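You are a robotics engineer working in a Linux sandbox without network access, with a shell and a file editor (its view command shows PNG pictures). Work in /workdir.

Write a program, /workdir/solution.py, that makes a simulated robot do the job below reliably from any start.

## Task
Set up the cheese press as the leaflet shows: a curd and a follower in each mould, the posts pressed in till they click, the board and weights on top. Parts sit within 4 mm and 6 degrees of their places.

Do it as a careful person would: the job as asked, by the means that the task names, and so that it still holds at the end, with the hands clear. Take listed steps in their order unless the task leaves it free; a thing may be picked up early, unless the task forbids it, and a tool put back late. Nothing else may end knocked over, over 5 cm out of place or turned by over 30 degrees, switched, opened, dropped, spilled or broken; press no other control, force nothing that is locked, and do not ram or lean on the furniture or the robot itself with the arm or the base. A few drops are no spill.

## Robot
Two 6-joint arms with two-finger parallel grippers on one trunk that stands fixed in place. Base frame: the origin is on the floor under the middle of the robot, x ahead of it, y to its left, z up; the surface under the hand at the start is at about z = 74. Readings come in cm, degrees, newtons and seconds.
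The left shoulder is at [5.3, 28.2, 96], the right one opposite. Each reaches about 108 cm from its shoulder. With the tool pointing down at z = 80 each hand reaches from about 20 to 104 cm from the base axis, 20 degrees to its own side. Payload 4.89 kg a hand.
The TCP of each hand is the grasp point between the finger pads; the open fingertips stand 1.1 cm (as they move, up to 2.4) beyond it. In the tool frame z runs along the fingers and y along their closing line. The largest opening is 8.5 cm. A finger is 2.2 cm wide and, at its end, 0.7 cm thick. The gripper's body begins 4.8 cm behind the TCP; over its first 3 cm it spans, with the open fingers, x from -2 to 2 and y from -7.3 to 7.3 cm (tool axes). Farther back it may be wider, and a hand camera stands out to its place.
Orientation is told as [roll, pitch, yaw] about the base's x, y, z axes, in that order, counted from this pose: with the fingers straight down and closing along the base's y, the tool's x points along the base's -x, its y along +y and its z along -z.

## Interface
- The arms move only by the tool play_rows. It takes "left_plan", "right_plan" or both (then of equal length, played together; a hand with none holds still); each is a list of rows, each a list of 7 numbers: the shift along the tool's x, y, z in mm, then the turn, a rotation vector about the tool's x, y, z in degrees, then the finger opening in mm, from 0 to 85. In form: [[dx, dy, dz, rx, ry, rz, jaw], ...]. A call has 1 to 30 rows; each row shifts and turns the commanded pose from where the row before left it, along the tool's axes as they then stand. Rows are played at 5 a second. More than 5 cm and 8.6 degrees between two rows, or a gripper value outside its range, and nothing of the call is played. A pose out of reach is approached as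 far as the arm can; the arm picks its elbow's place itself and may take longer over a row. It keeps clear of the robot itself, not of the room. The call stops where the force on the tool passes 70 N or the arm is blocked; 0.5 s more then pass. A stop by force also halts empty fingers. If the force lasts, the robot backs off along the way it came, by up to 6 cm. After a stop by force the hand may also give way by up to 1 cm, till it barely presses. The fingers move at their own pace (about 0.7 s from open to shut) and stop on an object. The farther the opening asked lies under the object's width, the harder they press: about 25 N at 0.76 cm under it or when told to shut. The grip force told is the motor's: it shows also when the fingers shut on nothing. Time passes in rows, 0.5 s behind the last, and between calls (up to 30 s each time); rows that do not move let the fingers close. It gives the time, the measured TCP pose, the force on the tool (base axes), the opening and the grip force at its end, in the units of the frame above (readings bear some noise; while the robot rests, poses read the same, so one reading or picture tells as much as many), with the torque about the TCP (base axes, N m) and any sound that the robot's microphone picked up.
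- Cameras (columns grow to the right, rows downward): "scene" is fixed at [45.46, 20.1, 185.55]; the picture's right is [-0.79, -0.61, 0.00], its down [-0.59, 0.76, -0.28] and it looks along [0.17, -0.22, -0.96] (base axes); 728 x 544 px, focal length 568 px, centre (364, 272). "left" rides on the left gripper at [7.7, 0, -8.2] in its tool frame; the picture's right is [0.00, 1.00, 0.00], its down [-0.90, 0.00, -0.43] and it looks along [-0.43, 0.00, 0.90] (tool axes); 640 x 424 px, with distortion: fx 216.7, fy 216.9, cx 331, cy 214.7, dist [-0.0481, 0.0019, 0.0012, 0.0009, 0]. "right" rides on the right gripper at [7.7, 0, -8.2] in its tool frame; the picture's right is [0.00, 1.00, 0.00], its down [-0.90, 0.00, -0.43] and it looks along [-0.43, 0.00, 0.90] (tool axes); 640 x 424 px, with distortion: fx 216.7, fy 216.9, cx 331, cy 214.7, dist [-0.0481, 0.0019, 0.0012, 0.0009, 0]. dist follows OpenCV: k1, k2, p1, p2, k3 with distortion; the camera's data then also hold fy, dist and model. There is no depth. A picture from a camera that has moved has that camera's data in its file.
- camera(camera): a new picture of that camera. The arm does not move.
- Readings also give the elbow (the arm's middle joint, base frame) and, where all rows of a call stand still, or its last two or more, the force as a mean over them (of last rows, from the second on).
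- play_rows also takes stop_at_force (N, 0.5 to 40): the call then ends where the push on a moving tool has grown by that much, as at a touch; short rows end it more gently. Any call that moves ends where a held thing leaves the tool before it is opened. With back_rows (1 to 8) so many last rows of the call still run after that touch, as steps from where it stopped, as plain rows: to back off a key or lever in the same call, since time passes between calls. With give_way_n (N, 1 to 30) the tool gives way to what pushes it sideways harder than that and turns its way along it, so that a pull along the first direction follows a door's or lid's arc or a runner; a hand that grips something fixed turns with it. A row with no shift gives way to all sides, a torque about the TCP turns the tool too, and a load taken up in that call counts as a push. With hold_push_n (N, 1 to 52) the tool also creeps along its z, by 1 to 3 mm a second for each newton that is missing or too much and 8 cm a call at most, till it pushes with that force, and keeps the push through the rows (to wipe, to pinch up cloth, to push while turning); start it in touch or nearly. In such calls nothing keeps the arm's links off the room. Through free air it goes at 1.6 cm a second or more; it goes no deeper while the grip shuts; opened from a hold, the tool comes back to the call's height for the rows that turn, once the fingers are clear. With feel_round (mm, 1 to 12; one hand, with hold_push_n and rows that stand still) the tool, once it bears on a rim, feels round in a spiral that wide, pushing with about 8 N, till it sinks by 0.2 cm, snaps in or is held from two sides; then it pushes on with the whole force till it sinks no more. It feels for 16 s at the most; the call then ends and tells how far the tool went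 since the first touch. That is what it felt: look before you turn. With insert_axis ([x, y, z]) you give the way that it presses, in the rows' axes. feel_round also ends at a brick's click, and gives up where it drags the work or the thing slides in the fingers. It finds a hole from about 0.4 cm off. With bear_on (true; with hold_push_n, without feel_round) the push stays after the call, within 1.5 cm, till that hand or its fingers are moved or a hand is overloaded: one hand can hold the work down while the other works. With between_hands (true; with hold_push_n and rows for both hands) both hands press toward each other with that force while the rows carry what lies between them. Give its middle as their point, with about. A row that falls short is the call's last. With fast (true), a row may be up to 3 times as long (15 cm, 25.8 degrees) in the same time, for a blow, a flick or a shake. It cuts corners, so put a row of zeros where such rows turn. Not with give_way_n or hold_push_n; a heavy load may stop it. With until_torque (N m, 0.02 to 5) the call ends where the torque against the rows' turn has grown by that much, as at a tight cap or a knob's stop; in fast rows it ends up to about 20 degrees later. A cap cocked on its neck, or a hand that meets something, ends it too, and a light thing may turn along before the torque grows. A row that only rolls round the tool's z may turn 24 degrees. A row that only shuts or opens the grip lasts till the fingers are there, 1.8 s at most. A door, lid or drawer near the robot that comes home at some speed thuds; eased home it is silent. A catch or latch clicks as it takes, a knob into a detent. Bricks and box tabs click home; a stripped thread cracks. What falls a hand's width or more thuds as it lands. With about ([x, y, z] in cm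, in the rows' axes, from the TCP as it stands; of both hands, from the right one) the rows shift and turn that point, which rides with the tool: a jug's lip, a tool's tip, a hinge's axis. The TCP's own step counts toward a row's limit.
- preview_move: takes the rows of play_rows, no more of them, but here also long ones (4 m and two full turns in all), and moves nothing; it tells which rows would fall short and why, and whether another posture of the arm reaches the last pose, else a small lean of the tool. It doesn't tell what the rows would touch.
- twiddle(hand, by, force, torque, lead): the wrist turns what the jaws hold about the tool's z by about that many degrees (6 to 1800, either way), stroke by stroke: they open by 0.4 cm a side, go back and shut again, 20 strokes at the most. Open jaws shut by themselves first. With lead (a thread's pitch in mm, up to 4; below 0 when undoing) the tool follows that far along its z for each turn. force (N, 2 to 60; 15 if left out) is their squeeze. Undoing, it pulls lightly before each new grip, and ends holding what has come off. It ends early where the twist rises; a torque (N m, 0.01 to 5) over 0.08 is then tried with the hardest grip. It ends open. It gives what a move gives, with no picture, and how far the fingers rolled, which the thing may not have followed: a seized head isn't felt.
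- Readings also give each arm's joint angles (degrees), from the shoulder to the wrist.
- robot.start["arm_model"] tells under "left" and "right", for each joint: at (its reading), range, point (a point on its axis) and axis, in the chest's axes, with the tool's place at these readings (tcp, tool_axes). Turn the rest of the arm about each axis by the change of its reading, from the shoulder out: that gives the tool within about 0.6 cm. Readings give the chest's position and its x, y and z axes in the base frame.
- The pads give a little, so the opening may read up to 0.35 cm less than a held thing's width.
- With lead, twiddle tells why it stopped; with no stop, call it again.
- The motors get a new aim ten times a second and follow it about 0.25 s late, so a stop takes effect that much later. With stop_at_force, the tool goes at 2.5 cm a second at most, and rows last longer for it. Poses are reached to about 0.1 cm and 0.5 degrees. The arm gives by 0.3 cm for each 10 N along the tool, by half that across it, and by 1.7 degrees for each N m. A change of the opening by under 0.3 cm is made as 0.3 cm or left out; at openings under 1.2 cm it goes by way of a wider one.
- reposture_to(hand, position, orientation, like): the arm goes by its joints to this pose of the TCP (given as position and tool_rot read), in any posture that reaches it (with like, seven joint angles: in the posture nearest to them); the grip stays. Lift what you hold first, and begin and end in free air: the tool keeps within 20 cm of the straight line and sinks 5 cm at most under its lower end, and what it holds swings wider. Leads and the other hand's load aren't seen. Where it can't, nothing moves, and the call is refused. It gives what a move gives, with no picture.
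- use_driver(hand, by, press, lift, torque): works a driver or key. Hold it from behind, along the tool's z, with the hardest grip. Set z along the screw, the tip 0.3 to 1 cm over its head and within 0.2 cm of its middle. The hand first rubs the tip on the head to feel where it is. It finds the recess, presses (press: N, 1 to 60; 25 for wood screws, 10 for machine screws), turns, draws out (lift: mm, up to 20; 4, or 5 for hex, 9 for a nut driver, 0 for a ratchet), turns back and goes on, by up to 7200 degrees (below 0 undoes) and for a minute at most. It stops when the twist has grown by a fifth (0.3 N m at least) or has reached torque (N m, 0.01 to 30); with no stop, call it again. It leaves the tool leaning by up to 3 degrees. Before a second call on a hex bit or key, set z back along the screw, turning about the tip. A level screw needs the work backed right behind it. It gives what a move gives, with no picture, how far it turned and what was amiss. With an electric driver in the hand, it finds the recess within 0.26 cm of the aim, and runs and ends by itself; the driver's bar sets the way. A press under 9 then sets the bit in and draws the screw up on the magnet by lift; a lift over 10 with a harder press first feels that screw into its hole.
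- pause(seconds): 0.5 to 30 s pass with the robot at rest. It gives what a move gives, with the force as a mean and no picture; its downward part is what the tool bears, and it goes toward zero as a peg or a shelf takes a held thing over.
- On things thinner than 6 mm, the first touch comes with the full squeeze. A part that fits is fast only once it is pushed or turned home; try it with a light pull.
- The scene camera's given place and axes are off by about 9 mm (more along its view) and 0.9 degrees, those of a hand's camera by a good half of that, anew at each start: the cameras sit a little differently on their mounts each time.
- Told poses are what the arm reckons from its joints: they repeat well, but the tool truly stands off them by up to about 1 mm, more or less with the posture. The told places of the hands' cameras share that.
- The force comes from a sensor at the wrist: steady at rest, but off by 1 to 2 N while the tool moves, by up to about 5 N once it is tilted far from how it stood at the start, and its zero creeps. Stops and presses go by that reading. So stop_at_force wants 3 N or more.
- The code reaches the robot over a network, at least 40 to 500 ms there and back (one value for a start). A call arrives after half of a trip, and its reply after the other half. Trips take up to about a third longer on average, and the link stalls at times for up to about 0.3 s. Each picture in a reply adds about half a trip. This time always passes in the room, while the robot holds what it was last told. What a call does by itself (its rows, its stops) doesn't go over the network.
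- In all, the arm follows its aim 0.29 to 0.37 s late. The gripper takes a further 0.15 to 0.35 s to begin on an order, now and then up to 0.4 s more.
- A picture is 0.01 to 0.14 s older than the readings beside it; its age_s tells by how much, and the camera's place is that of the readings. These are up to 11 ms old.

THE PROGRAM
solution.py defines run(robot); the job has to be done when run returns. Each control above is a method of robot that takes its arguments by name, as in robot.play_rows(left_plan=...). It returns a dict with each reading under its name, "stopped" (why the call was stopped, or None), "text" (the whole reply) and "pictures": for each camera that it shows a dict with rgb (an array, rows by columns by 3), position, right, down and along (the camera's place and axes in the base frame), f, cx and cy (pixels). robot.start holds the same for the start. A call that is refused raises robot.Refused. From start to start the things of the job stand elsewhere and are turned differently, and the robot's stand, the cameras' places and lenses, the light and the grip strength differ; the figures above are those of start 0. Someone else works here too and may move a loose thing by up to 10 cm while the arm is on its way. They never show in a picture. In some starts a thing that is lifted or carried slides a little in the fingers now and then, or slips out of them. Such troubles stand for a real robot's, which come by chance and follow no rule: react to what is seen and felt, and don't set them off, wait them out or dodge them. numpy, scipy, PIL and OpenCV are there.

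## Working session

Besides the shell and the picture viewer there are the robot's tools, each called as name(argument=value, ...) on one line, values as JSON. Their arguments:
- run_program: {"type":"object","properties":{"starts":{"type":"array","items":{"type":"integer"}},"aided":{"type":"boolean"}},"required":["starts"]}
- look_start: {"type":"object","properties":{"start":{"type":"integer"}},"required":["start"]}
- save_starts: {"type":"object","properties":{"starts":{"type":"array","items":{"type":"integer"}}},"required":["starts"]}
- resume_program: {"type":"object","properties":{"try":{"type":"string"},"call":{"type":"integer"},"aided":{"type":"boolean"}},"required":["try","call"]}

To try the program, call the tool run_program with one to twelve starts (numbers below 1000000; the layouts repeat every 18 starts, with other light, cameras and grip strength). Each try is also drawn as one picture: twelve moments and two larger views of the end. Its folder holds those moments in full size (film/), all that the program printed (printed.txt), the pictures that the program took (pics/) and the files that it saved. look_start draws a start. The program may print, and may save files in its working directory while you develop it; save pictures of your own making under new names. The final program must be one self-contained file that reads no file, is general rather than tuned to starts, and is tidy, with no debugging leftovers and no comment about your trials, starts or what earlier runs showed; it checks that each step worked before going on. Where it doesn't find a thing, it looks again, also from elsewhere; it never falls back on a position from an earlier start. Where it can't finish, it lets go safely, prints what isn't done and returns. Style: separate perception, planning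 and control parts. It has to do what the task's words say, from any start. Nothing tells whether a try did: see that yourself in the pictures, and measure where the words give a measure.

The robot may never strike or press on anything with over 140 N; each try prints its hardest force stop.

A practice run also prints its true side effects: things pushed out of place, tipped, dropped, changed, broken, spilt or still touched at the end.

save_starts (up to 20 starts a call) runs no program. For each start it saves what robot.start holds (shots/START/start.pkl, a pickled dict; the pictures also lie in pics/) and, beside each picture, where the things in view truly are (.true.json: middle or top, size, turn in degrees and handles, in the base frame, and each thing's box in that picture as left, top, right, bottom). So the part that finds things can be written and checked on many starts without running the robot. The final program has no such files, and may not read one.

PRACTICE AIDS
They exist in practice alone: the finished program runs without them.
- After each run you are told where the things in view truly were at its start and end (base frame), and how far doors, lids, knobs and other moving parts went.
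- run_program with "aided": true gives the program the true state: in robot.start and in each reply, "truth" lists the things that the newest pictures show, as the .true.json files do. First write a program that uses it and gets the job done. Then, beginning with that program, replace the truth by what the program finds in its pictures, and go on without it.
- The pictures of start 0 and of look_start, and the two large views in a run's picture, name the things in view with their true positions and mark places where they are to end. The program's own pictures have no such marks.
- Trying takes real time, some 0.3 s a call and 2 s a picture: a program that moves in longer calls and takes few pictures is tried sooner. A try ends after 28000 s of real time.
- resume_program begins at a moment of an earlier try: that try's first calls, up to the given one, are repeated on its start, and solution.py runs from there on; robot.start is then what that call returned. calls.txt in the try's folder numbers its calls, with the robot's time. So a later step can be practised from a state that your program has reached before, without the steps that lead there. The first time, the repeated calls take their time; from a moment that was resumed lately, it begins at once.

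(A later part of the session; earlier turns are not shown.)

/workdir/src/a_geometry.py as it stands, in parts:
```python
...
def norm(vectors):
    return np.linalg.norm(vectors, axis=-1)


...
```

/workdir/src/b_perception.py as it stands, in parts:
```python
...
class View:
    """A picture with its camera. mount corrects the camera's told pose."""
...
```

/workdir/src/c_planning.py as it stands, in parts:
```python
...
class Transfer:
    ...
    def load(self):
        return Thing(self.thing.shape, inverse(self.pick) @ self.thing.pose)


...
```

```bash
cd /workdir; cat src/d_control.py; cat dev/P.py; cat dev/t2.py; cat dev/t3.py; cat tr.py; cat dev/show.py
```

```text
# =============================================================================
# Control
# =============================================================================

class Trouble(Exception):
    """A step did not go as planned."""


def between(start, end, share):
    position = start[:3, 3] + share * (end[:3, 3] - start[:3, 3])
    return frame((start @ turn(*share * rotation_vector(inverse(start) @ end)))[:3, :3], position)


def paced(poses, pace):
    """Poses along a path, one for each row, that start and end gently."""
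    steps = [inverse(a) @ b for a, b in zip(poses, poses[1:])]
    run = np.cumsum([0] + [max(norm(step[:3, 3]) / pace, norm(rotation_vector(step)) / 7.5, 1e-6)
                           for step in steps])
    count = 1 if run[-1] < 0.3 else int(np.ceil(run[-1] + 2))
    speeds = np.minimum(np.minimum(np.arange(count), np.arange(count)[::-1]) + 0.5, 2)
    marks = np.interp(np.cumsum(speeds) / speeds.sum() * run[-1], run, np.arange(len(poses)))
    indices = np.minimum(marks.astype(int), len(steps) - 1)
    return [between(poses[i], poses[i + 1], mark - i) for i, mark in zip(indices, marks)]


class Camera:
    def __init__(self, robot, name):
        self.robot, self.name, self.mount = robot, name, np.eye(4)
        self.first = View(robot.start["pictures"][name], self.mount)

    def look(self):
        picture = self.robot.camera(camera=self.name)["pictures"][self.name]
        return View(picture, self.mount, self.first.green)


class Hand:
    """Moves one arm and keeps its latest readings."""

    def __init__(self, robot, side):
        self.robot, self.side = robot, side
        self.arm = Arm(robot.start, side)
        self.camera = Camera(robot, side)
        self.load = None        # what it holds, with the pose in the tool frame
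        self.clicked = False
        self._read(robot.start)
        self.opening = min(self.width, 8.5)
        self._camera_to_tool = inverse(self.camera.first.told) @ self.pose

    def _read(self, reply):
        axes = Rotation.from_euler("xyz", reply[f"{self.side}_tool_rot"], degrees=True).as_matrix()
        self.pose = frame(axes, reply[f"{self.side}_position"]) @ TOOL_DOWN
        self.force = np.array(reply[f"{self.side}_contact_force"])
        self.width = reply[f"{self.side}_gripper_width"]
        self.squeeze = reply[f"{self.side}_grasp_force"]
        self.clicked |= any(word in str(reply.get("heard", "")) for word in ("snap", "click"))

    def _play(self, poses, **options):
        """Plays one row for each pose; returns why that was stopped, or None."""
        steps = [inverse(a) @ b for a, b in zip([self.pose] + poses, poses)]
        rows = [[*map(float, 10 * step[:3, 3]), *map(float, rotation_vector(step)),
                 10.0 * self.opening] for step in steps]
        for first in range(0, len(rows), 30):
            reply = self.robot.play_rows(**{f"{self.side}_plan": rows[first:first + 30]}, **options)
            self._read(reply)
            if reply["stopped"]:
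                return reply["stopped"]
        return None

    def follow(self, legs, pace=4.5):
        poses = [pose for leg in legs for pose in paced(leg, pace)]
        stopped = self._play(poses + poses[-1:])
        if stopped:
            raise Trouble(f"the {self.side} arm was {stopped}")

    def move_to(self, pose, pace=2.0):
        self.follow([[self.pose, pose]], pace)

    def settle_at(self, pose, point, tolerance=0.04):
        """Moves to the pose, and corrects until a point of the tool frame is at its place."""
        for _ in range(4):
            self.move_to(pose)
            if norm((apply(self.pose, point) - apply(pose, point))[:2]) < tolerance:
                break

    def rise(self, height):
        self.move_to(shift(z=height) @ self.pose)

    def feel_to(self, pose, force, step=0.3):
        """Goes slowly towards the pose; tells whether something stopped it on the way."""
        count = 1 + int(norm(pose[:3, 3] - self.pose[:3, 3]) / step)
        poses = [between(self.pose, pose, (i + 1) / count) for i in range(count)]
        stopped = self._play(poses, stop_at_force=force)
        if stopped and "force" not in stopped:
            raise Trouble(f"the {self.side} arm was {stopped}")
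        return bool(stopped)

    def open_to(self, opening):
        self.opening = float(opening)
        self._play([self.pose] * 2)

    def look(self):
        view = self.camera.look()
        view.tool = view.told @ self._camera_to_tool
        view.gripper = [Thing(gripper_shape(round(self.width, 1)), view.tool)]
        return view


import sys,glob,pickle,time,json
sys.path[:0]=['.']
exec(''.join(open(f).read() for f in sorted(glob.glob('/workdir/src/[a-y]_*.py'))))
from PIL import Image
np.set_printoptions(precision=2,suppress=True,linewidth=200)
SH={'cheese press base':BASE,'drip pan':PAN,'cheese mould':MOULD,'curd round':CURD,'follower':FOLLOWER,'pressing board':BOARD,'iron weight':WEIGHT,'press post':POST}
def tthing(t):
    sh=SH[t['name']];T=shift(*t['centre'])@turn(z=t['yaw'])@shift(z=-t['size'][2]/2)
    return Thing(sh,T@shift(0,2.3,0) if sh is PAN else T)
def overlay(view,things,others=(),scale=2,crop=None,hull=True):
    im=cv2.resize(np.clip(view.rgb,0,255).astype('u1'),None,fx=scale,fy=scale,interpolation=cv2.INTER_CUBIC)
    P=lambda p:tuple(int(round(x)) for x in np.clip((p+.5)*scale-.5,-9999,9999))
    for t in things:
        pts,n,w,top=model_edges(view,t.shape,t.pose);W=apply(t.pose,pts);w=w*view.sees(W,in_line([view],t,others));px=view.project(W)
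        off,st=find_edges(view,t.shape,px,n,top,2)
        for p,a,o,s in zip(px,w,off,st):
            if a>0: cv2.circle(im,P(p),1 if scale>2 else 0,(0,255,0) if s>.3 and abs(o)<1 else (255,0,0),-1)
    for g in view.gripper if hull else []:
        for s in g.shape.solids:
            s=np.vstack([s[i]*(1-f)+s[j]*f for i in range(0,len(s),max(1,len(s)//20)) for j in range(0,i,max(1,len(s)//20)) for f in np.linspace(0,1,9)])
            px=view.project(apply(g.pose,s));px=px[view.holds(px,-80)]
            if len(px)>2:cv2.polylines(im,[cv2.convexHull((px*scale).astype('i4'))],True,(255,0,255))
    if crop is not None:
        c=P(np.array(crop[:2]));r=int(crop[2]*scale);im=cv2.warpAffine(im,np.float32([[1,0,r-c[0]],[0,1,r-c[1]]]),(2*r,2*r))
    return im
def sheet(ims,n,out='/workdir/pics/a.png'):
    ims=list(ims)
    while len(ims)%n:ims.append(ims[0]*0)
    Image.fromarray(np.vstack([np.hstack(ims[i:i+n]) for i in range(0,len(ims),n)])).save(out)
exec(open('dev/P.py').read())
from tr import truth
ims=[]
for i in map(int,sys.argv[1:]):
    s=pickle.load(open(f'shots/{i}/start.pkl','rb'));T=[tthing(t) for t in truth(i)]
    t0=time.time();v=View(s['pictures']['scene'],np.eye(4));tab=find_table(v);known=[];line=''
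    for sh,n in ((LEAFLET,1),(BASE,1),(BOARD,1),(RACK,1),(PAN,1),(CURD,2),(MOULD,2),(FOLLOWER,2),(WEIGHT,3)):
        f=search(v,sh,tab,known);line+=f' {sh.name[:4]} '+' '.join(f'{x.match:.2f}' for x in f[:n])+'|'+' '.join(f'{x.match:.2f}' for x in f[n:n+1])
        known+=[x for x in f[:n] if x.match>.3]
    print(i,line,round(time.time()-t0,1))
    ims.append(overlay(v,known,known,scale=1.35))
sheet(ims[:6],2)
exec(open('dev/P.py').read())
from tr import truth
for i in map(int,sys.argv[1:]):
    s=pickle.load(open(f'shots/{i}/start.pkl','rb'));T=[tthing(t) for t in truth(i)]
    t0=time.time();v=View(s['pictures']['scene'],np.eye(4));tab=find_table(v);T.append(search(v,LEAFLET,tab,[])[0])
    po=[t for t in T if t.shape is POST];c=np.mean([p.pose[:3,3] for p in po],0);T.append(Thing(RACK,shift(*c[:2],74)@turn(z=heading(po[0].pose))))
    arms=[Arm(s,x) for x in('left','right')];tools={a:a.home for a in arms}
    B=[t for t in T if t.shape is BASE][0].pose;done=[];line=''
    socks=sorted(SOCKETS,key=lambda h:-norm(apply(B,[*h,0])-arms[0].shoulder))
    for sh,goals in ((PAN,[shift(z=3)]),(MOULD,[shift(x,0,3.4) for x in RINGS]),(CURD,[shift(x,0,3.8) for x in RINGS]),(FOLLOWER,[shift(x,0,7.8) for x in RINGS]),(POST,[shift(*h,1.5) for h in socks]),(BOARD,[shift(z=13.6)]),(WEIGHT,[shift(x,0,15) for x in PEGS])):
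        line+=' '+sh.name[:4]
        for g in goals:
            ps=[p for p in (plan_transfer(tools,t,B@g,T) for t in T if t.shape is sh and t not in done) if p]
            if not ps: line+=' NONE';t=[t for t in T if t.shape is sh and t not in done][0]
            else: p=min(ps,key=lambda p:p.cost);t=p.thing;line+=f" {p.arm.side[0]}{180-tilt(p.place):.0f}{'s' if p.grip.cost else ''}/{p.cost:.0f}"
            t.pose=B@g;done.append(t)
            if sh is POST: a,tl=plan_press(tools,t,T);line+=f'({a.side[0]}{180-tilt(tl):.0f})'
    print(i,line,round(time.time()-t0))
import json,pickle,numpy as np
def truth(i):
    out=[]
    for c in ('scene','left','right'):
        d=json.load(open(f'shots/{i}/pics/000_{c}.true.json'))
        for t in d['things']:
            if not any(t['name']==o['name'] and np.allclose(t['centre'],o['centre'],atol=.3) for o in out): out.append(t)
    return out
if __name__=='__main__':
  for i in range(18):
    s=pickle.load(open(f'shots/{i}/start.pkl','rb'))
    T=sorted(truth(i),key=lambda t:t['name'])
    print(i,s['left_position'],s['left_tool_rot'],s['right_position'],s['right_tool_rot'],s['chest position'],'cam',s['pictures']['scene']['position'],s['pictures']['scene']['f'],s['pictures']['left']['f'],s['pictures']['right']['f'])
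    print('   ','; '.join(f"{t['name'].split()[-1][:5]} {t['centre'][0]:.0f},{t['centre'][1]:.0f}"+(f" y{t['yaw']:.0f}" if t['size'][0]>10 else '')+(f" T{t['tilt']}" if t['tilt'] else '') for t in T))
    print('   ',{t['name'].split()[-1][:5]:(tuple(t['size']),t['foot_top_z'][0]) for t in T} if i<3 else hash(tuple(sorted(set((t['name'],tuple(t['size'])) for t in T)))), T[2]['foot_top_z'])
import pickle,sys,glob,numpy as np,cv2
from PIL import Image
out=sys.argv[1]; fs=sys.argv[2:]
ims=[]
for f in fs:
    im=pickle.load(open(f,'rb'))['pic']['rgb'].copy() if f.endswith('pkl') else np.array(Image.open(f).convert('RGB'))
    im=cv2.resize(im,(640,424),interpolation=cv2.INTER_CUBIC)
    cv2.putText(im,f.split('/')[-1],(5,20),0,.6,(255,0,255),2); ims.append(im)
n=3 if len(ims)>4 or len(ims)==3 else 2
while len(ims)%n: ims.append(ims[0]*0)
Image.fromarray(np.vstack([np.hstack(ims[i:i+n]) for i in range(0,len(ims),n)])).save(out)
```

```bash
cd /workdir; python dev/t2.py 6 7 9 2 8 0; ls runs/002_start0 runs/003_start7 | head -150
```

```text
6  leaf 0.25|0.14 base 0.97|0.56 boar 0.92|0.18 rack 0.84|0.32 drip 0.90|0.39 curd 0.45 0.43|0.42 moul 0.36 0.31|0.27 foll 0.87 0.81| weig 0.91 0.90 0.89|0.28 2.7
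7  leaf 0.16|0.09 base 0.91|0.28 boar 0.76| rack 0.77| drip 0.47|0.31 curd 0.96 0.94|0.29 moul 0.78 0.78|0.21 foll 0.85 0.74|0.19 weig 0.90 0.89 0.89|0.38 2.3
9  leaf 0.12|0.09 base 0.68|0.45 boar 0.82|0.06 rack 0.82| drip 0.30|0.27 curd 0.96 0.84|0.33 moul 0.75 0.29|0.27 foll 0.17 0.15|0.13 weig 0.92 0.88 0.38|0.38 2.5
2  leaf 0.30|0.15 base 0.67|0.53 boar 0.76|0.10 rack 0.65| drip 0.35|0.34 curd 0.96 0.96|0.32 moul 0.78 0.51|0.26 foll 0.74 0.23|0.19 weig 0.94 0.92 0.89|0.29 2.6
8  leaf 0.39|0.12 base 0.58|0.41 boar 0.73|0.12 rack 0.26|0.12 drip 0.58|0.30 curd 0.97 0.96|0.21 moul 0.79 0.77|0.22 foll 0.80 0.78|0.16 weig 0.92 0.91 0.90|0.30 2.8
0  leaf 0.80|0.11 base 0.92|0.25 boar 0.24|0.09 rack 0.82|0.30 drip 0.89|0.21 curd 0.96 0.66|0.38 moul 0.79 0.68|0.19 foll 0.35 0.16|0.10 weig 0.94 0.93 0.90|0.34 2.6
runs/002_start0:
00_base_hi.pkl
01_base_lo.pkl
02_base_lo2.pkl
03_base_hole.pkl
04_leaf1.pkl
05_leaf2.pkl
06_pan_hi.pkl
07_pan_lo.pkl
08_pan_lo2.pkl
09_pan_side.pkl
10_pan_side2.pkl
11_mould.pkl
12_mould2.pkl
13_foll.pkl
14_foll2.pkl
15_curd.pkl
16_board.pkl
17_board2.pkl
18_weight.pkl
19_posts.pkl
20_posts2.pkl
21_scene.pkl
calls.txt
film
film.png
pics
printed.txt
solution.py

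runs/003_start7:
00_s.pkl
01_prepan.pkl
02_atpan.pkl
03_heldpan.pkl
04_overbase.pkl
05_on.pkl
06_placedpan.pkl
07_premould.pkl
08_heldmould.pkl
09_overpan.pkl
10_on.pkl
11_placedmould.pkl
12_premould.pkl
13_heldmould.pkl
14_overpan.pkl
15_on.pkl
16_placedmould.pkl
17_precurd.pkl
18_heldcurd.pkl
19_overmould.pkl
20_on.pkl
21_placedcurd.pkl
22_precurd.pkl
23_heldcurd.pkl
24_overmould.pkl
25_on.pkl
26_placedcurd.pkl
27_prefol.pkl
28_heldfol.pkl
29_overmould.pkl
30_on.pkl
31_placedfol.pkl
32_prefol.pkl
33_heldfol.pkl
34_overmould.pkl
35_on.pkl
36_placedfol.pkl
37_prepost.pkl
38_heldpost.pkl
39_overhole.pkl
40_on.pkl
41_pushed.pkl
42_placedpost.pkl
43_prepost.pkl
44_heldpost.pkl
45_overhole.pkl
46_on.pkl
47_pushed.pkl
48_placedpost.pkl
49_prepost.pkl
50_heldpost.pkl
51_overhole.pkl
52_on.pkl
53_pushed.pkl
54_placedpost.pkl
55_prepost.pkl
56_heldpost.pkl
57_overhole.pkl
58_on.pkl
59_pushed.pkl
60_placedpost.pkl
61_preboard.pkl
62_heldboard.pkl
63_overposts.pkl
64_on.pkl
65_placedboard.pkl
66_prew.pkl
67_heldw.pkl
68_overpeg.pkl
69_on.pkl
70_placedw.pkl
71_prew.pkl
72_heldw.pkl
73_overpeg.pkl
74_on.pkl
75_placedw.pkl
76_prew.pkl
77_heldw.pkl
78_overpeg.pkl
79_on.pkl
80_placedw.pkl
calls.txt
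film
film.png
pics
printed.txt
solution.py
```

View /workdir/pics/a.png

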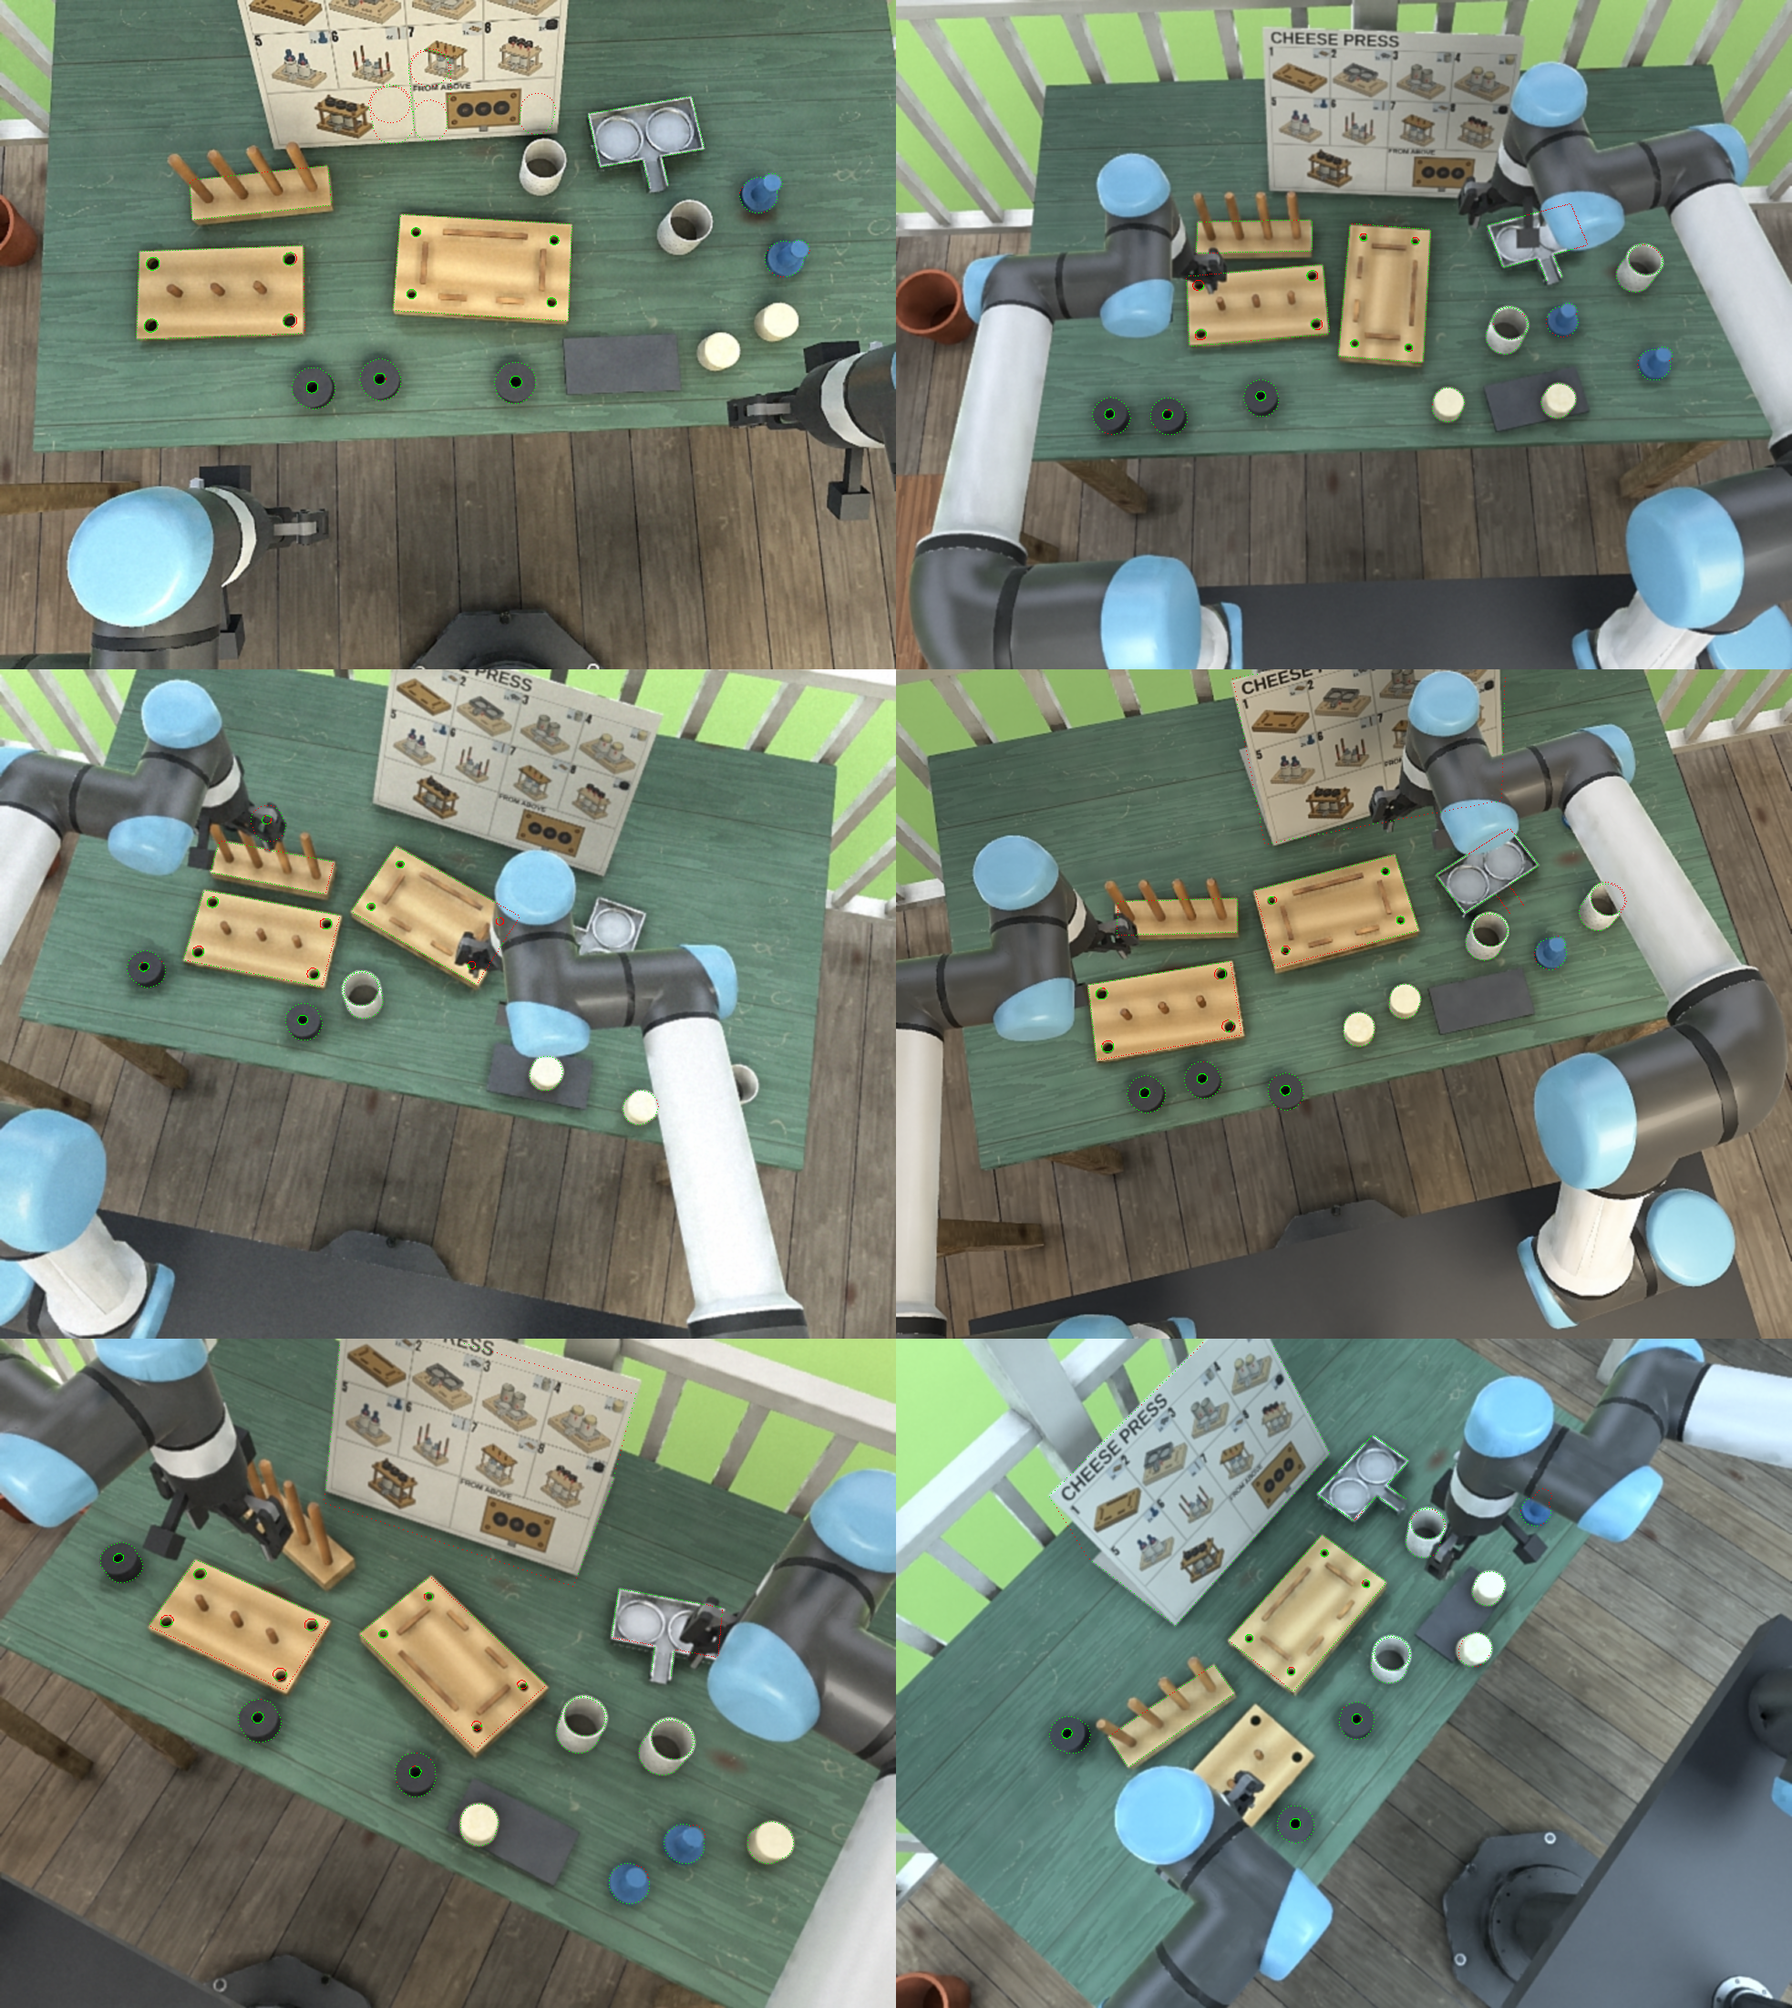

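```bash
cd /workdir; cat > dev/t4.py <<'E'
exec(open('dev/P.py').read())
def bp(v,px,z):
    d=v.pose[:3,:3]@np.array([*((np.array(px)-v.centre)/v.focal),1]);e=v.pose[:3,3];return e+d*(z-e[2])/d[2]
k=1.35*1820/1966
for i,off,pts in ((6,(0,0),[(278,150),(565,133)]),(7,(910,0),[(1288,193),(1520,200),(1283,28),(1545,38)]),(9,(0,679.6),[(379,815),(613,889),(674,725)]),(8,(0,1359.3),[(331,1513),(588,1598),(650,1400)]),(0,(910,1359.3),[(1193,1649),(1350,1476),(1065,1519)])):
    s=pickle.load(open(f'shots/{i}/start.pkl','rb'));v=View(s['pictures']['scene'],np.eye(4))
    P=[(np.array(p)-off)/k for p in pts]
    a,b=bp(v,P[0],74),bp(v,P[1],74);print(i,a,b,norm(a-b),'cam',v.pose[:3,3])
    for p in P[2:]:
        for z in (94,97,100,103):print('   ',z,bp(v,p,z))
E
python dev/t4.py
```

```text
6 [101.06  32.74  74.  ] [102.47  -9.32  74.  ] 42.078992605171706 cam [ 52.78   8.38 185.79]
7 [84.93 17.3  74.  ] [ 82.2  -23.65  74.  ] 41.036589866204885 cam [  3.75   6.42 220.66]
    94 [104.44  16.49  94.  ]
    97 [102.06  16.25  97.  ]
    100 [ 99.67  16.01 100.  ]
    103 [ 97.29  15.78 103.  ]
    94 [101.07 -26.29  94.  ]
    97 [ 98.77 -25.52  97.  ]
    100 [ 96.46 -24.74 100.  ]
    103 [ 94.16 -23.97 103.  ]
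9 [92.02 16.69 74.  ] [ 85.95 -25.16  74.  ] 42.28427386175429 cam [ 16.74 -11.22 219.65]
    94 [105.44 -28.53  94.  ]
    97 [103.32 -28.12  97.  ]
    100 [101.2  -27.71 100.  ]
    103 [ 99.09 -27.29 103.  ]
8 [90.48 27.16 74.  ] [ 93.79 -15.89  74.  ] 43.181943872270956 cam [ 25.68 -26.04 185.51]
    94 [115.22 -13.46  94.  ]
    97 [112.28 -13.88  97.  ]
    100 [109.35 -14.29 100.  ]
    103 [106.41 -14.7  103.  ]
0 [93.1   5.22 74.  ] [ 92.71 -36.9   74.  ] 42.11580484676632 cam [ 45.46  20.1  185.55]
    94 [112.55   4.2   94.  ]
    97 [110.35   4.72  97.  ]
    100 [108.15   5.24 100.  ]
    103 [105.95   5.76 103.  ]
```

```bash
cd /workdir; cat dev/geo.py; cat dev/t1.py; python - <<'E'
import pickle
d=pickle.load(open('runs/003_start7/80_placedw.pkl','rb'))
print(d.keys(),{k:v for k,v in d['pic'].items() if k!='rgb'})
for t in d['truth']: print(t)
E
cat runs/003_start7/solution.py | head -120
```

```text
import sys; sys.path.insert(0,'dev')
from ba import *
from PIL import Image
fs=sorted(glob.glob('runs/002_start0/*.pkl'));V=[View(pickle.load(open(f,'rb'))['pic'],np.array([0.167,0.133,0.362,0.029,-0.561,0.003])) for f in fs]
def grid(im,half,res):
    im=im.copy()
    for a in range(-int(half[0]),int(half[0])+1):
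        for b in range(-int(half[1]),int(half[1])+1):
            cv2.circle(im,(int(round((b+half[1])/res)),int(round((a+half[0])/res))),2 if a%5 or b%5 else 4,(255,0,0),-1)
    return im
if __name__=='__main__':
    h=(8,13);res=.026
    a=[grid(V[i].rect((76.8,-8.4),h,z,res),h,res) for i,z in((1,77.0),(2,77.0),(3,77.0),(1,77.6))]
    h=(8,13);b=[grid(V[i].rect((85.8,-34.2),h,z,res),h,res) for i,z in((7,76.0),(9,76))]
    a+=b
    Image.fromarray(np.vstack([np.hstack(a[i:i+2]) for i in range(0,6,2)])).save('pics/a.png')
import sys; sys.path.insert(0,'dev')
from geo import *
def q(x,y,c=0,r=0): return ((x-960*c+.5)/1.5-.5,(y-636*r+.5)/1.5-.5)
def on(v,uv,z=74):
    d=v.rays(uv)[0]; return (v.p+d*(z-v.p[2])/d[2]).round(1)
print('bottom',tri([V[4],V[5],V[6]],[q(207,1437,0,2),q(1057,1417,1,2),q(485,373)]),tri([V[4],V[5],V[6]],[q(808,1428,0,2),q(1603,1392,1,2),q(911,364)]))
print('top',tri([V[5],V[14]],[q(1122,1759,1,2),q(581,1222,0,1)]))
for uv in (q(1122,1759,1,2),q(1572,1773,1,2)):
    d=V[5].rays(uv)[0]; print([(V[5].p+d*(x-V[5].p[0])/d[0]).round(1) for x in (103,106,109)])
print('back',on(V[9],q(962,960,1,1)),on(V[9],q(1260,955,1,1)),on(V[10],q(70,1637,0,2)),on(V[10],q(332,1637,0,2)))
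print('rack',tri([V[1],V[2]],[q(1815,277,1),q(820,968,0,1)]),tri([V[1],V[2]],[q(1750,371,1),q(795,1070,0,1)]),on(V[0],q(839,312),76.6))
dict_keys(['pic', 'truth', 'text']) {'position': array([ 50.55,   1.41, 108.15]), 'right': array([ 0.1058,  0.9943, -0.0047]), 'down': array([ 0.8987, -0.0936,  0.4285]), 'along': array([ 0.4256, -0.0496, -0.9035]), 'f': 216.7, 'cx': 331.0, 'cy': 214.7, 'fy': 216.9, 'dist': array([-0.0481,  0.0019,  0.0012,  0.0009,  0.    ]), 'model': 'radial', 'age_s': 0.044}
{'name': 'cheese press base', 'centre': [64.5, -0.1, 75.8], 'size': [24.4, 14.0, 3.6], 'yaw': 174.0, 'tilt': 0, 'foot_top_z': [74.0, 77.6]}
{'name': 'drip pan', 'centre': [64.6, 2.1, 78.0], 'size': [15.6, 13.0, 2.0], 'yaw': 174.0, 'tilt': 0, 'foot_top_z': [77.0, 79.0]}
{'name': 'cheese mould', 'centre': [64.1, -23.6, 77.3], 'size': [6.0, 6.0, 6.6], 'yaw': -23.0, 'tilt': 0, 'foot_top_z': [74.0, 80.6]}
{'name': 'curd round', 'centre': [68.2, -0.5, 79.4], 'size': [4.9, 4.9, 4.0], 'yaw': 98.0, 'tilt': 0, 'foot_top_z': [77.4, 81.4]}
{'name': 'follower', 'centre': [68.1, -0.4, 84.3], 'size': [5.1, 5.1, 5.8], 'yaw': -107.0, 'tilt': 0, 'foot_top_z': [81.4, 87.2]}
{'name': 'cheese mould', 'centre': [60.7, 0.3, 80.7], 'size': [6.0, 6.0, 6.6], 'yaw': -17.0, 'tilt': 0, 'foot_top_z': [77.4, 84.0]}
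{'name': 'curd round', 'centre': [60.7, 0.2, 79.8], 'size': [4.9, 4.9, 4.0], 'yaw': -159.0, 'tilt': 0, 'foot_top_z': [77.7, 81.8]}
{'name': 'follower', 'centre': [60.6, 0.2, 84.7], 'size': [5.1, 5.1, 5.8], 'yaw': -171.0, 'tilt': 1, 'foot_top_z': [81.7, 87.6]}
{'name': 'pressing board', 'centre': [64.6, -0.3, 89.8], 'size': [23.6, 12.8, 4.8], 'yaw': 174.0, 'tilt': 3, 'foot_top_z': [86.7, 92.9]}
{'name': 'iron weight', 'centre': [64.6, -0.3, 90.2], 'size': [5.5, 5.5, 2.7], 'yaw': 160.0, 'tilt': 3, 'foot_top_z': [88.6, 91.7]}
{'name': 'iron weight', 'centre': [70.6, -0.9, 89.9], 'size': [5.5, 5.5, 2.7], 'yaw': -2.0, 'tilt': 3, 'foot_top_z': [88.3, 91.4]}
{'name': 'iron weight', 'centre': [56.0, -0.8, 91.8], 'size': [5.5, 5.5, 2.7], 'yaw': 54.0, 'tilt': 87, 'foot_top_z': [88.4, 95.3]}
{'name': 'press post', 'centre': [73.7, -5.6, 83.6], 'size': [1.6, 1.6, 16.1], 'yaw': -101.0, 'tilt': 0, 'foot_top_z': [75.5, 91.6]}
{'name': 'press post', 'centre': [59.2, -21.7, 74.8], 'size': [1.6, 1.6, 16.1], 'yaw': -66.0, 'tilt': 90, 'foot_top_z': [73.8, 75.7]}
{'name': 'press post', 'centre': [74.7, 3.3, 83.7], 'size': [1.6, 1.6, 16.1], 'yaw': -103.0, 'tilt': 0, 'foot_top_z': [75.6, 91.7]}
{'name': 'press post', 'centre': [55.2, 5.4, 83.7], 'size': [1.6, 1.6, 16.1], 'yaw': -83.0, 'tilt': 1, 'foot_top_z': [75.6, 91.7]}
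import numpy as np, pickle, time
from scipy.spatial.transform import Rotation as Rot
np.set_printoptions(precision=2,suppress=True,linewidth=200)
DOWN=np.diag([-1.,1.,-1.])
def Rof(rpy): return Rot.from_euler('xyz',rpy,degrees=True).as_matrix()@DOWN
def extra(rep):
    return ' | '.join(l for l in rep['text'].split('\n') if not l.startswith(('left_','right_','t:','chest','left joints','right joints')))
class Arm:
    def __init__(s,robot,side):
        s.r=robot; s.side=side; s.upd(robot.start); s.jaw=85.; s.ap=s.p.copy(); s.aR=s.R.copy()
    def upd(s,rep):
        s.rep=rep
        s.p=np.array(rep[s.side+'_position'],float); s.R=Rof(rep[s.side+'_tool_rot'])
        s.F=np.array(rep[s.side+'_contact_force']); s.w=rep[s.side+'_gripper_width']
    def rows(s,p0,R0,p1,R1,jaw,step=4.5,turn=8):
        rv=Rot.from_matrix(R0.T@R1).as_rotvec()
        n=max(1,int(np.ceil(max(np.linalg.norm(p1-p0)/step,np.degrees(np.linalg.norm(rv))/turn))))
        out=[];R=R0
        for i in range(n):
            out.append([*(R.T@(p1-p0)/n*10),*np.degrees(rv/n),jaw]); R=R@Rot.from_rotvec(rv/n).as_matrix()
        return [[float(x) for x in r] for r in out]
    def play(s,rows,tag='',**k):
        for i in range(0,len(rows),30):
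            rep=s.r.play_rows(**{s.side+'_plan':rows[i:i+30]},**k); s.upd(rep)
            if rep['stopped']: break
        if rep['stopped'] or 'hold_push_n' in k: s.ap=s.p.copy(); s.aR=s.R.copy()
        print(s.side[0],tag,'->',s.p,rep[s.side+'_tool_rot'],'F',s.F,rep[s.side+'_ft_torque'],'w',s.w,rep[s.side+'_grasp_force'],'t',rep['t'],rep['stopped'],extra(rep))
        return rep
    def still(s,n): return [[0,0,0,0,0,0,s.jaw]]*n
    def go(s,p,rpy=None,jaw=None,step=4.5,rest=2,**k):
        if jaw is not None: s.jaw=jaw
        p=np.array(p,float);R=s.aR if rpy is None else Rof(rpy)
        rows=s.rows(s.ap,s.aR,p,R,s.jaw,step)+s.still(rest); s.ap=p;s.aR=R
        return s.play(rows,f'go {p} {rpy}',**k)
    def z(s,z,**k): return s.go([*s.ap[:2],z],**k)
    def grip(s,j,n=3):
        s.jaw=float(j); return s.play(s.still(n),f'grip {j}')
N=[0]
def shot(robot,cam,name,show=None):
    rep=robot.camera(camera=cam)
    pickle.dump({'pic':rep['pictures'][cam],'truth':rep.get('truth'),'text':rep['text']},open(f'{N[0]:02d}_{name}.pkl','wb')); N[0]+=1
    if show: print('   TRUTH',name,[(t['centre'],t['yaw'],t['tilt'],t['foot_top_z']) for t in rep['truth'] if show in t['name']])
    return rep
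def tip(w): return -3.28+np.sqrt(32.66-(w/2-.58)**2)
def loc(t,x,y):
    a=np.radians(t['yaw']); return np.array(t['centre'][:2])+[x*np.cos(a)-y*np.sin(a),x*np.sin(a)+y*np.cos(a)]
def run(robot):
    L=Arm(robot,'left');R=Arm(robot,'right')
    L.go([35,55,105],[0,0,0]);R.go([35,-60,105],[0,0,0])
    T=shot(robot,'scene','s')['truth']
    g=lambda n:[t for t in T if n in t['name']]
    base=g('base')[0];pan=g('pan')[0]
    # pan by back wall (pan yaw -76; base 174)
    p=loc(pan,0,6.5-.12);y0=pan['yaw']+180
    R.go([*p,90],[0,0,y0],jaw=25);shot(robot,'right','prepan');R.z(74.9+2.43,step=2);shot(robot,'right','atpan');R.grip(0);R.z(88,step=2);shot(robot,'right','heldpan','pan')
    q=loc(base,0,4.2-.12);y1=y0+(base['yaw']-360-pan['yaw'])
    R.go([*q,88],[0,0,y1]);R.z(81.5,step=2);shot(robot,'right','overbase','pan');R.z(79.8,step=.2,stop_at_force=5);shot(robot,'right','on','pan');R.grip(15);R.z(92);T2=shot(robot,'right','placedpan','pan')
    for m,x in zip(g('mould'),(-3.85,3.85)):
        R.go([*m['centre'][:2],92],[0,0,0],jaw=85);shot(robot,'right','premould');R.z(80.6,step=2)
        for j in (64,60,57,54):R.grip(j)
        R.z(92,step=2);shot(robot,'right','heldmould','mould')
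        R.go([*loc(base,x,0),92]);R.z(85.5,step=2);shot(robot,'right','overpan','mould');R.z(83.3,step=.2,stop_at_force=5);shot(robot,'right','on','mould');R.grip(72);R.z(92);shot(robot,'right','placedmould','mould')
    for m,x,js in zip(g('curd'),(-3.85,3.85),((55,52,49,46),(54,51,48,45,42,0))):
        R.go([*m['centre'][:2],92],[0,0,0],jaw=85);shot(robot,'right','precurd');R.z(m['foot_top_z'][1]+2.1-1.5,step=2)
        for j in js:R.grip(j)
        R.z(92,step=2);shot(robot,'right','heldcurd','curd')
        R.go([*loc(base,x,0),92]);R.z(89,step=2);shot(robot,'right','overmould','curd');R.z(86.2,step=.3,stop_at_force=5);shot(robot,'right','on','curd');R.grip(60);R.z(92);shot(robot,'right','placedcurd','curd')
    for m,x in zip(g('follower'),(-3.85,3.85)):
        R.go([*m['centre'][:2],95],[0,0,0],jaw=60);shot(robot,'right','prefol');R.z(79.8,step=2);R.grip(0)
        R.z(95,step=2);shot(robot,'right','heldfol','foll')
        R.go([*loc(base,x,0),95]);R.z(90.5,step=2);shot(robot,'right','overmould','foll');R.z(86.5,step=.3,stop_at_force=4);shot(robot,'right','on','foll');R.grip(45);R.z(95);shot(robot,'right','placedfol','foll')
    R.go([35,-60,105],[0,0,0])
    for k,(m,h) in enumerate(zip(g('post'),((-9.8,4.5),(9.8,4.5),(-9.8,-4.5),(9.8,-4.5)))):
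        L.go([*m['centre'][:2],98],[0,0,0],jaw=40);shot(robot,'left','prepost');L.z(90.4,step=2);L.grip(0)
        L.z(108,step=2);shot(robot,'left','heldpost','post')
        L.go([*loc(base,*h),108]);L.z(93,step=2);shot(robot,'left','overhole','post');L.z(89.5,step=.2,stop_at_force=6);shot(robot,'left','on','post')
        if k%2: L.play(L.still(10),'feel',hold_push_n=40,feel_round=4)
        else:
            for f in (10,20,30,45): L.play(L.still(6),f'push {f}',hold_push_n=f)
        shot(robot,'left','pushed','post')
        L.grip(40);L.z(98);shot(robot,'left','placedpost','post')
    b=g('board')[0]
    L.go([*b['centre'][:2],98],[0,0,45],jaw=40);shot(robot,'left','preboard');L.z(78.3,step=2);L.grip(0);L.z(98,step=2);shot(robot,'left','heldboard','board')
    L.go([*base['centre'][:2],98],[0,0,45+base['yaw']-360-b['yaw']]);shot(robot,'left','overposts','board');L.z(90,step=.3,stop_at_force=6);shot(robot,'left','on','board');L.grip(40);L.z(100);shot(robot,'left','placedboard','board')
    for m,x in zip(g('weight'),(0,-6.2,6.2)):
        L.go([*m['centre'][:2],100],[0,0,90],jaw=85);shot(robot,'left','prew');L.z(76.6,step=2);L.grip(0)
        L.z(100,step=2);shot(robot,'left','heldw','weight')
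        L.go([*loc(base,x,0),100],[0,0,-6]);L.z(95.5,step=2);shot(robot,'left','overpeg','weight');L.z(90,step=.3,stop_at_force=6);shot(robot,'left','on','weight');L.grip(70);L.z(100);shot(robot,'left','placedw','weight')
    L.go([35,55,105],[0,0,0])
```

```bash
cd /workdir; python dev/show.py pics/b.png runs/002_start0/1[6789]*.pkl runs/003_start7/6[1-8]*.pkl
```

```text
(no output)
```

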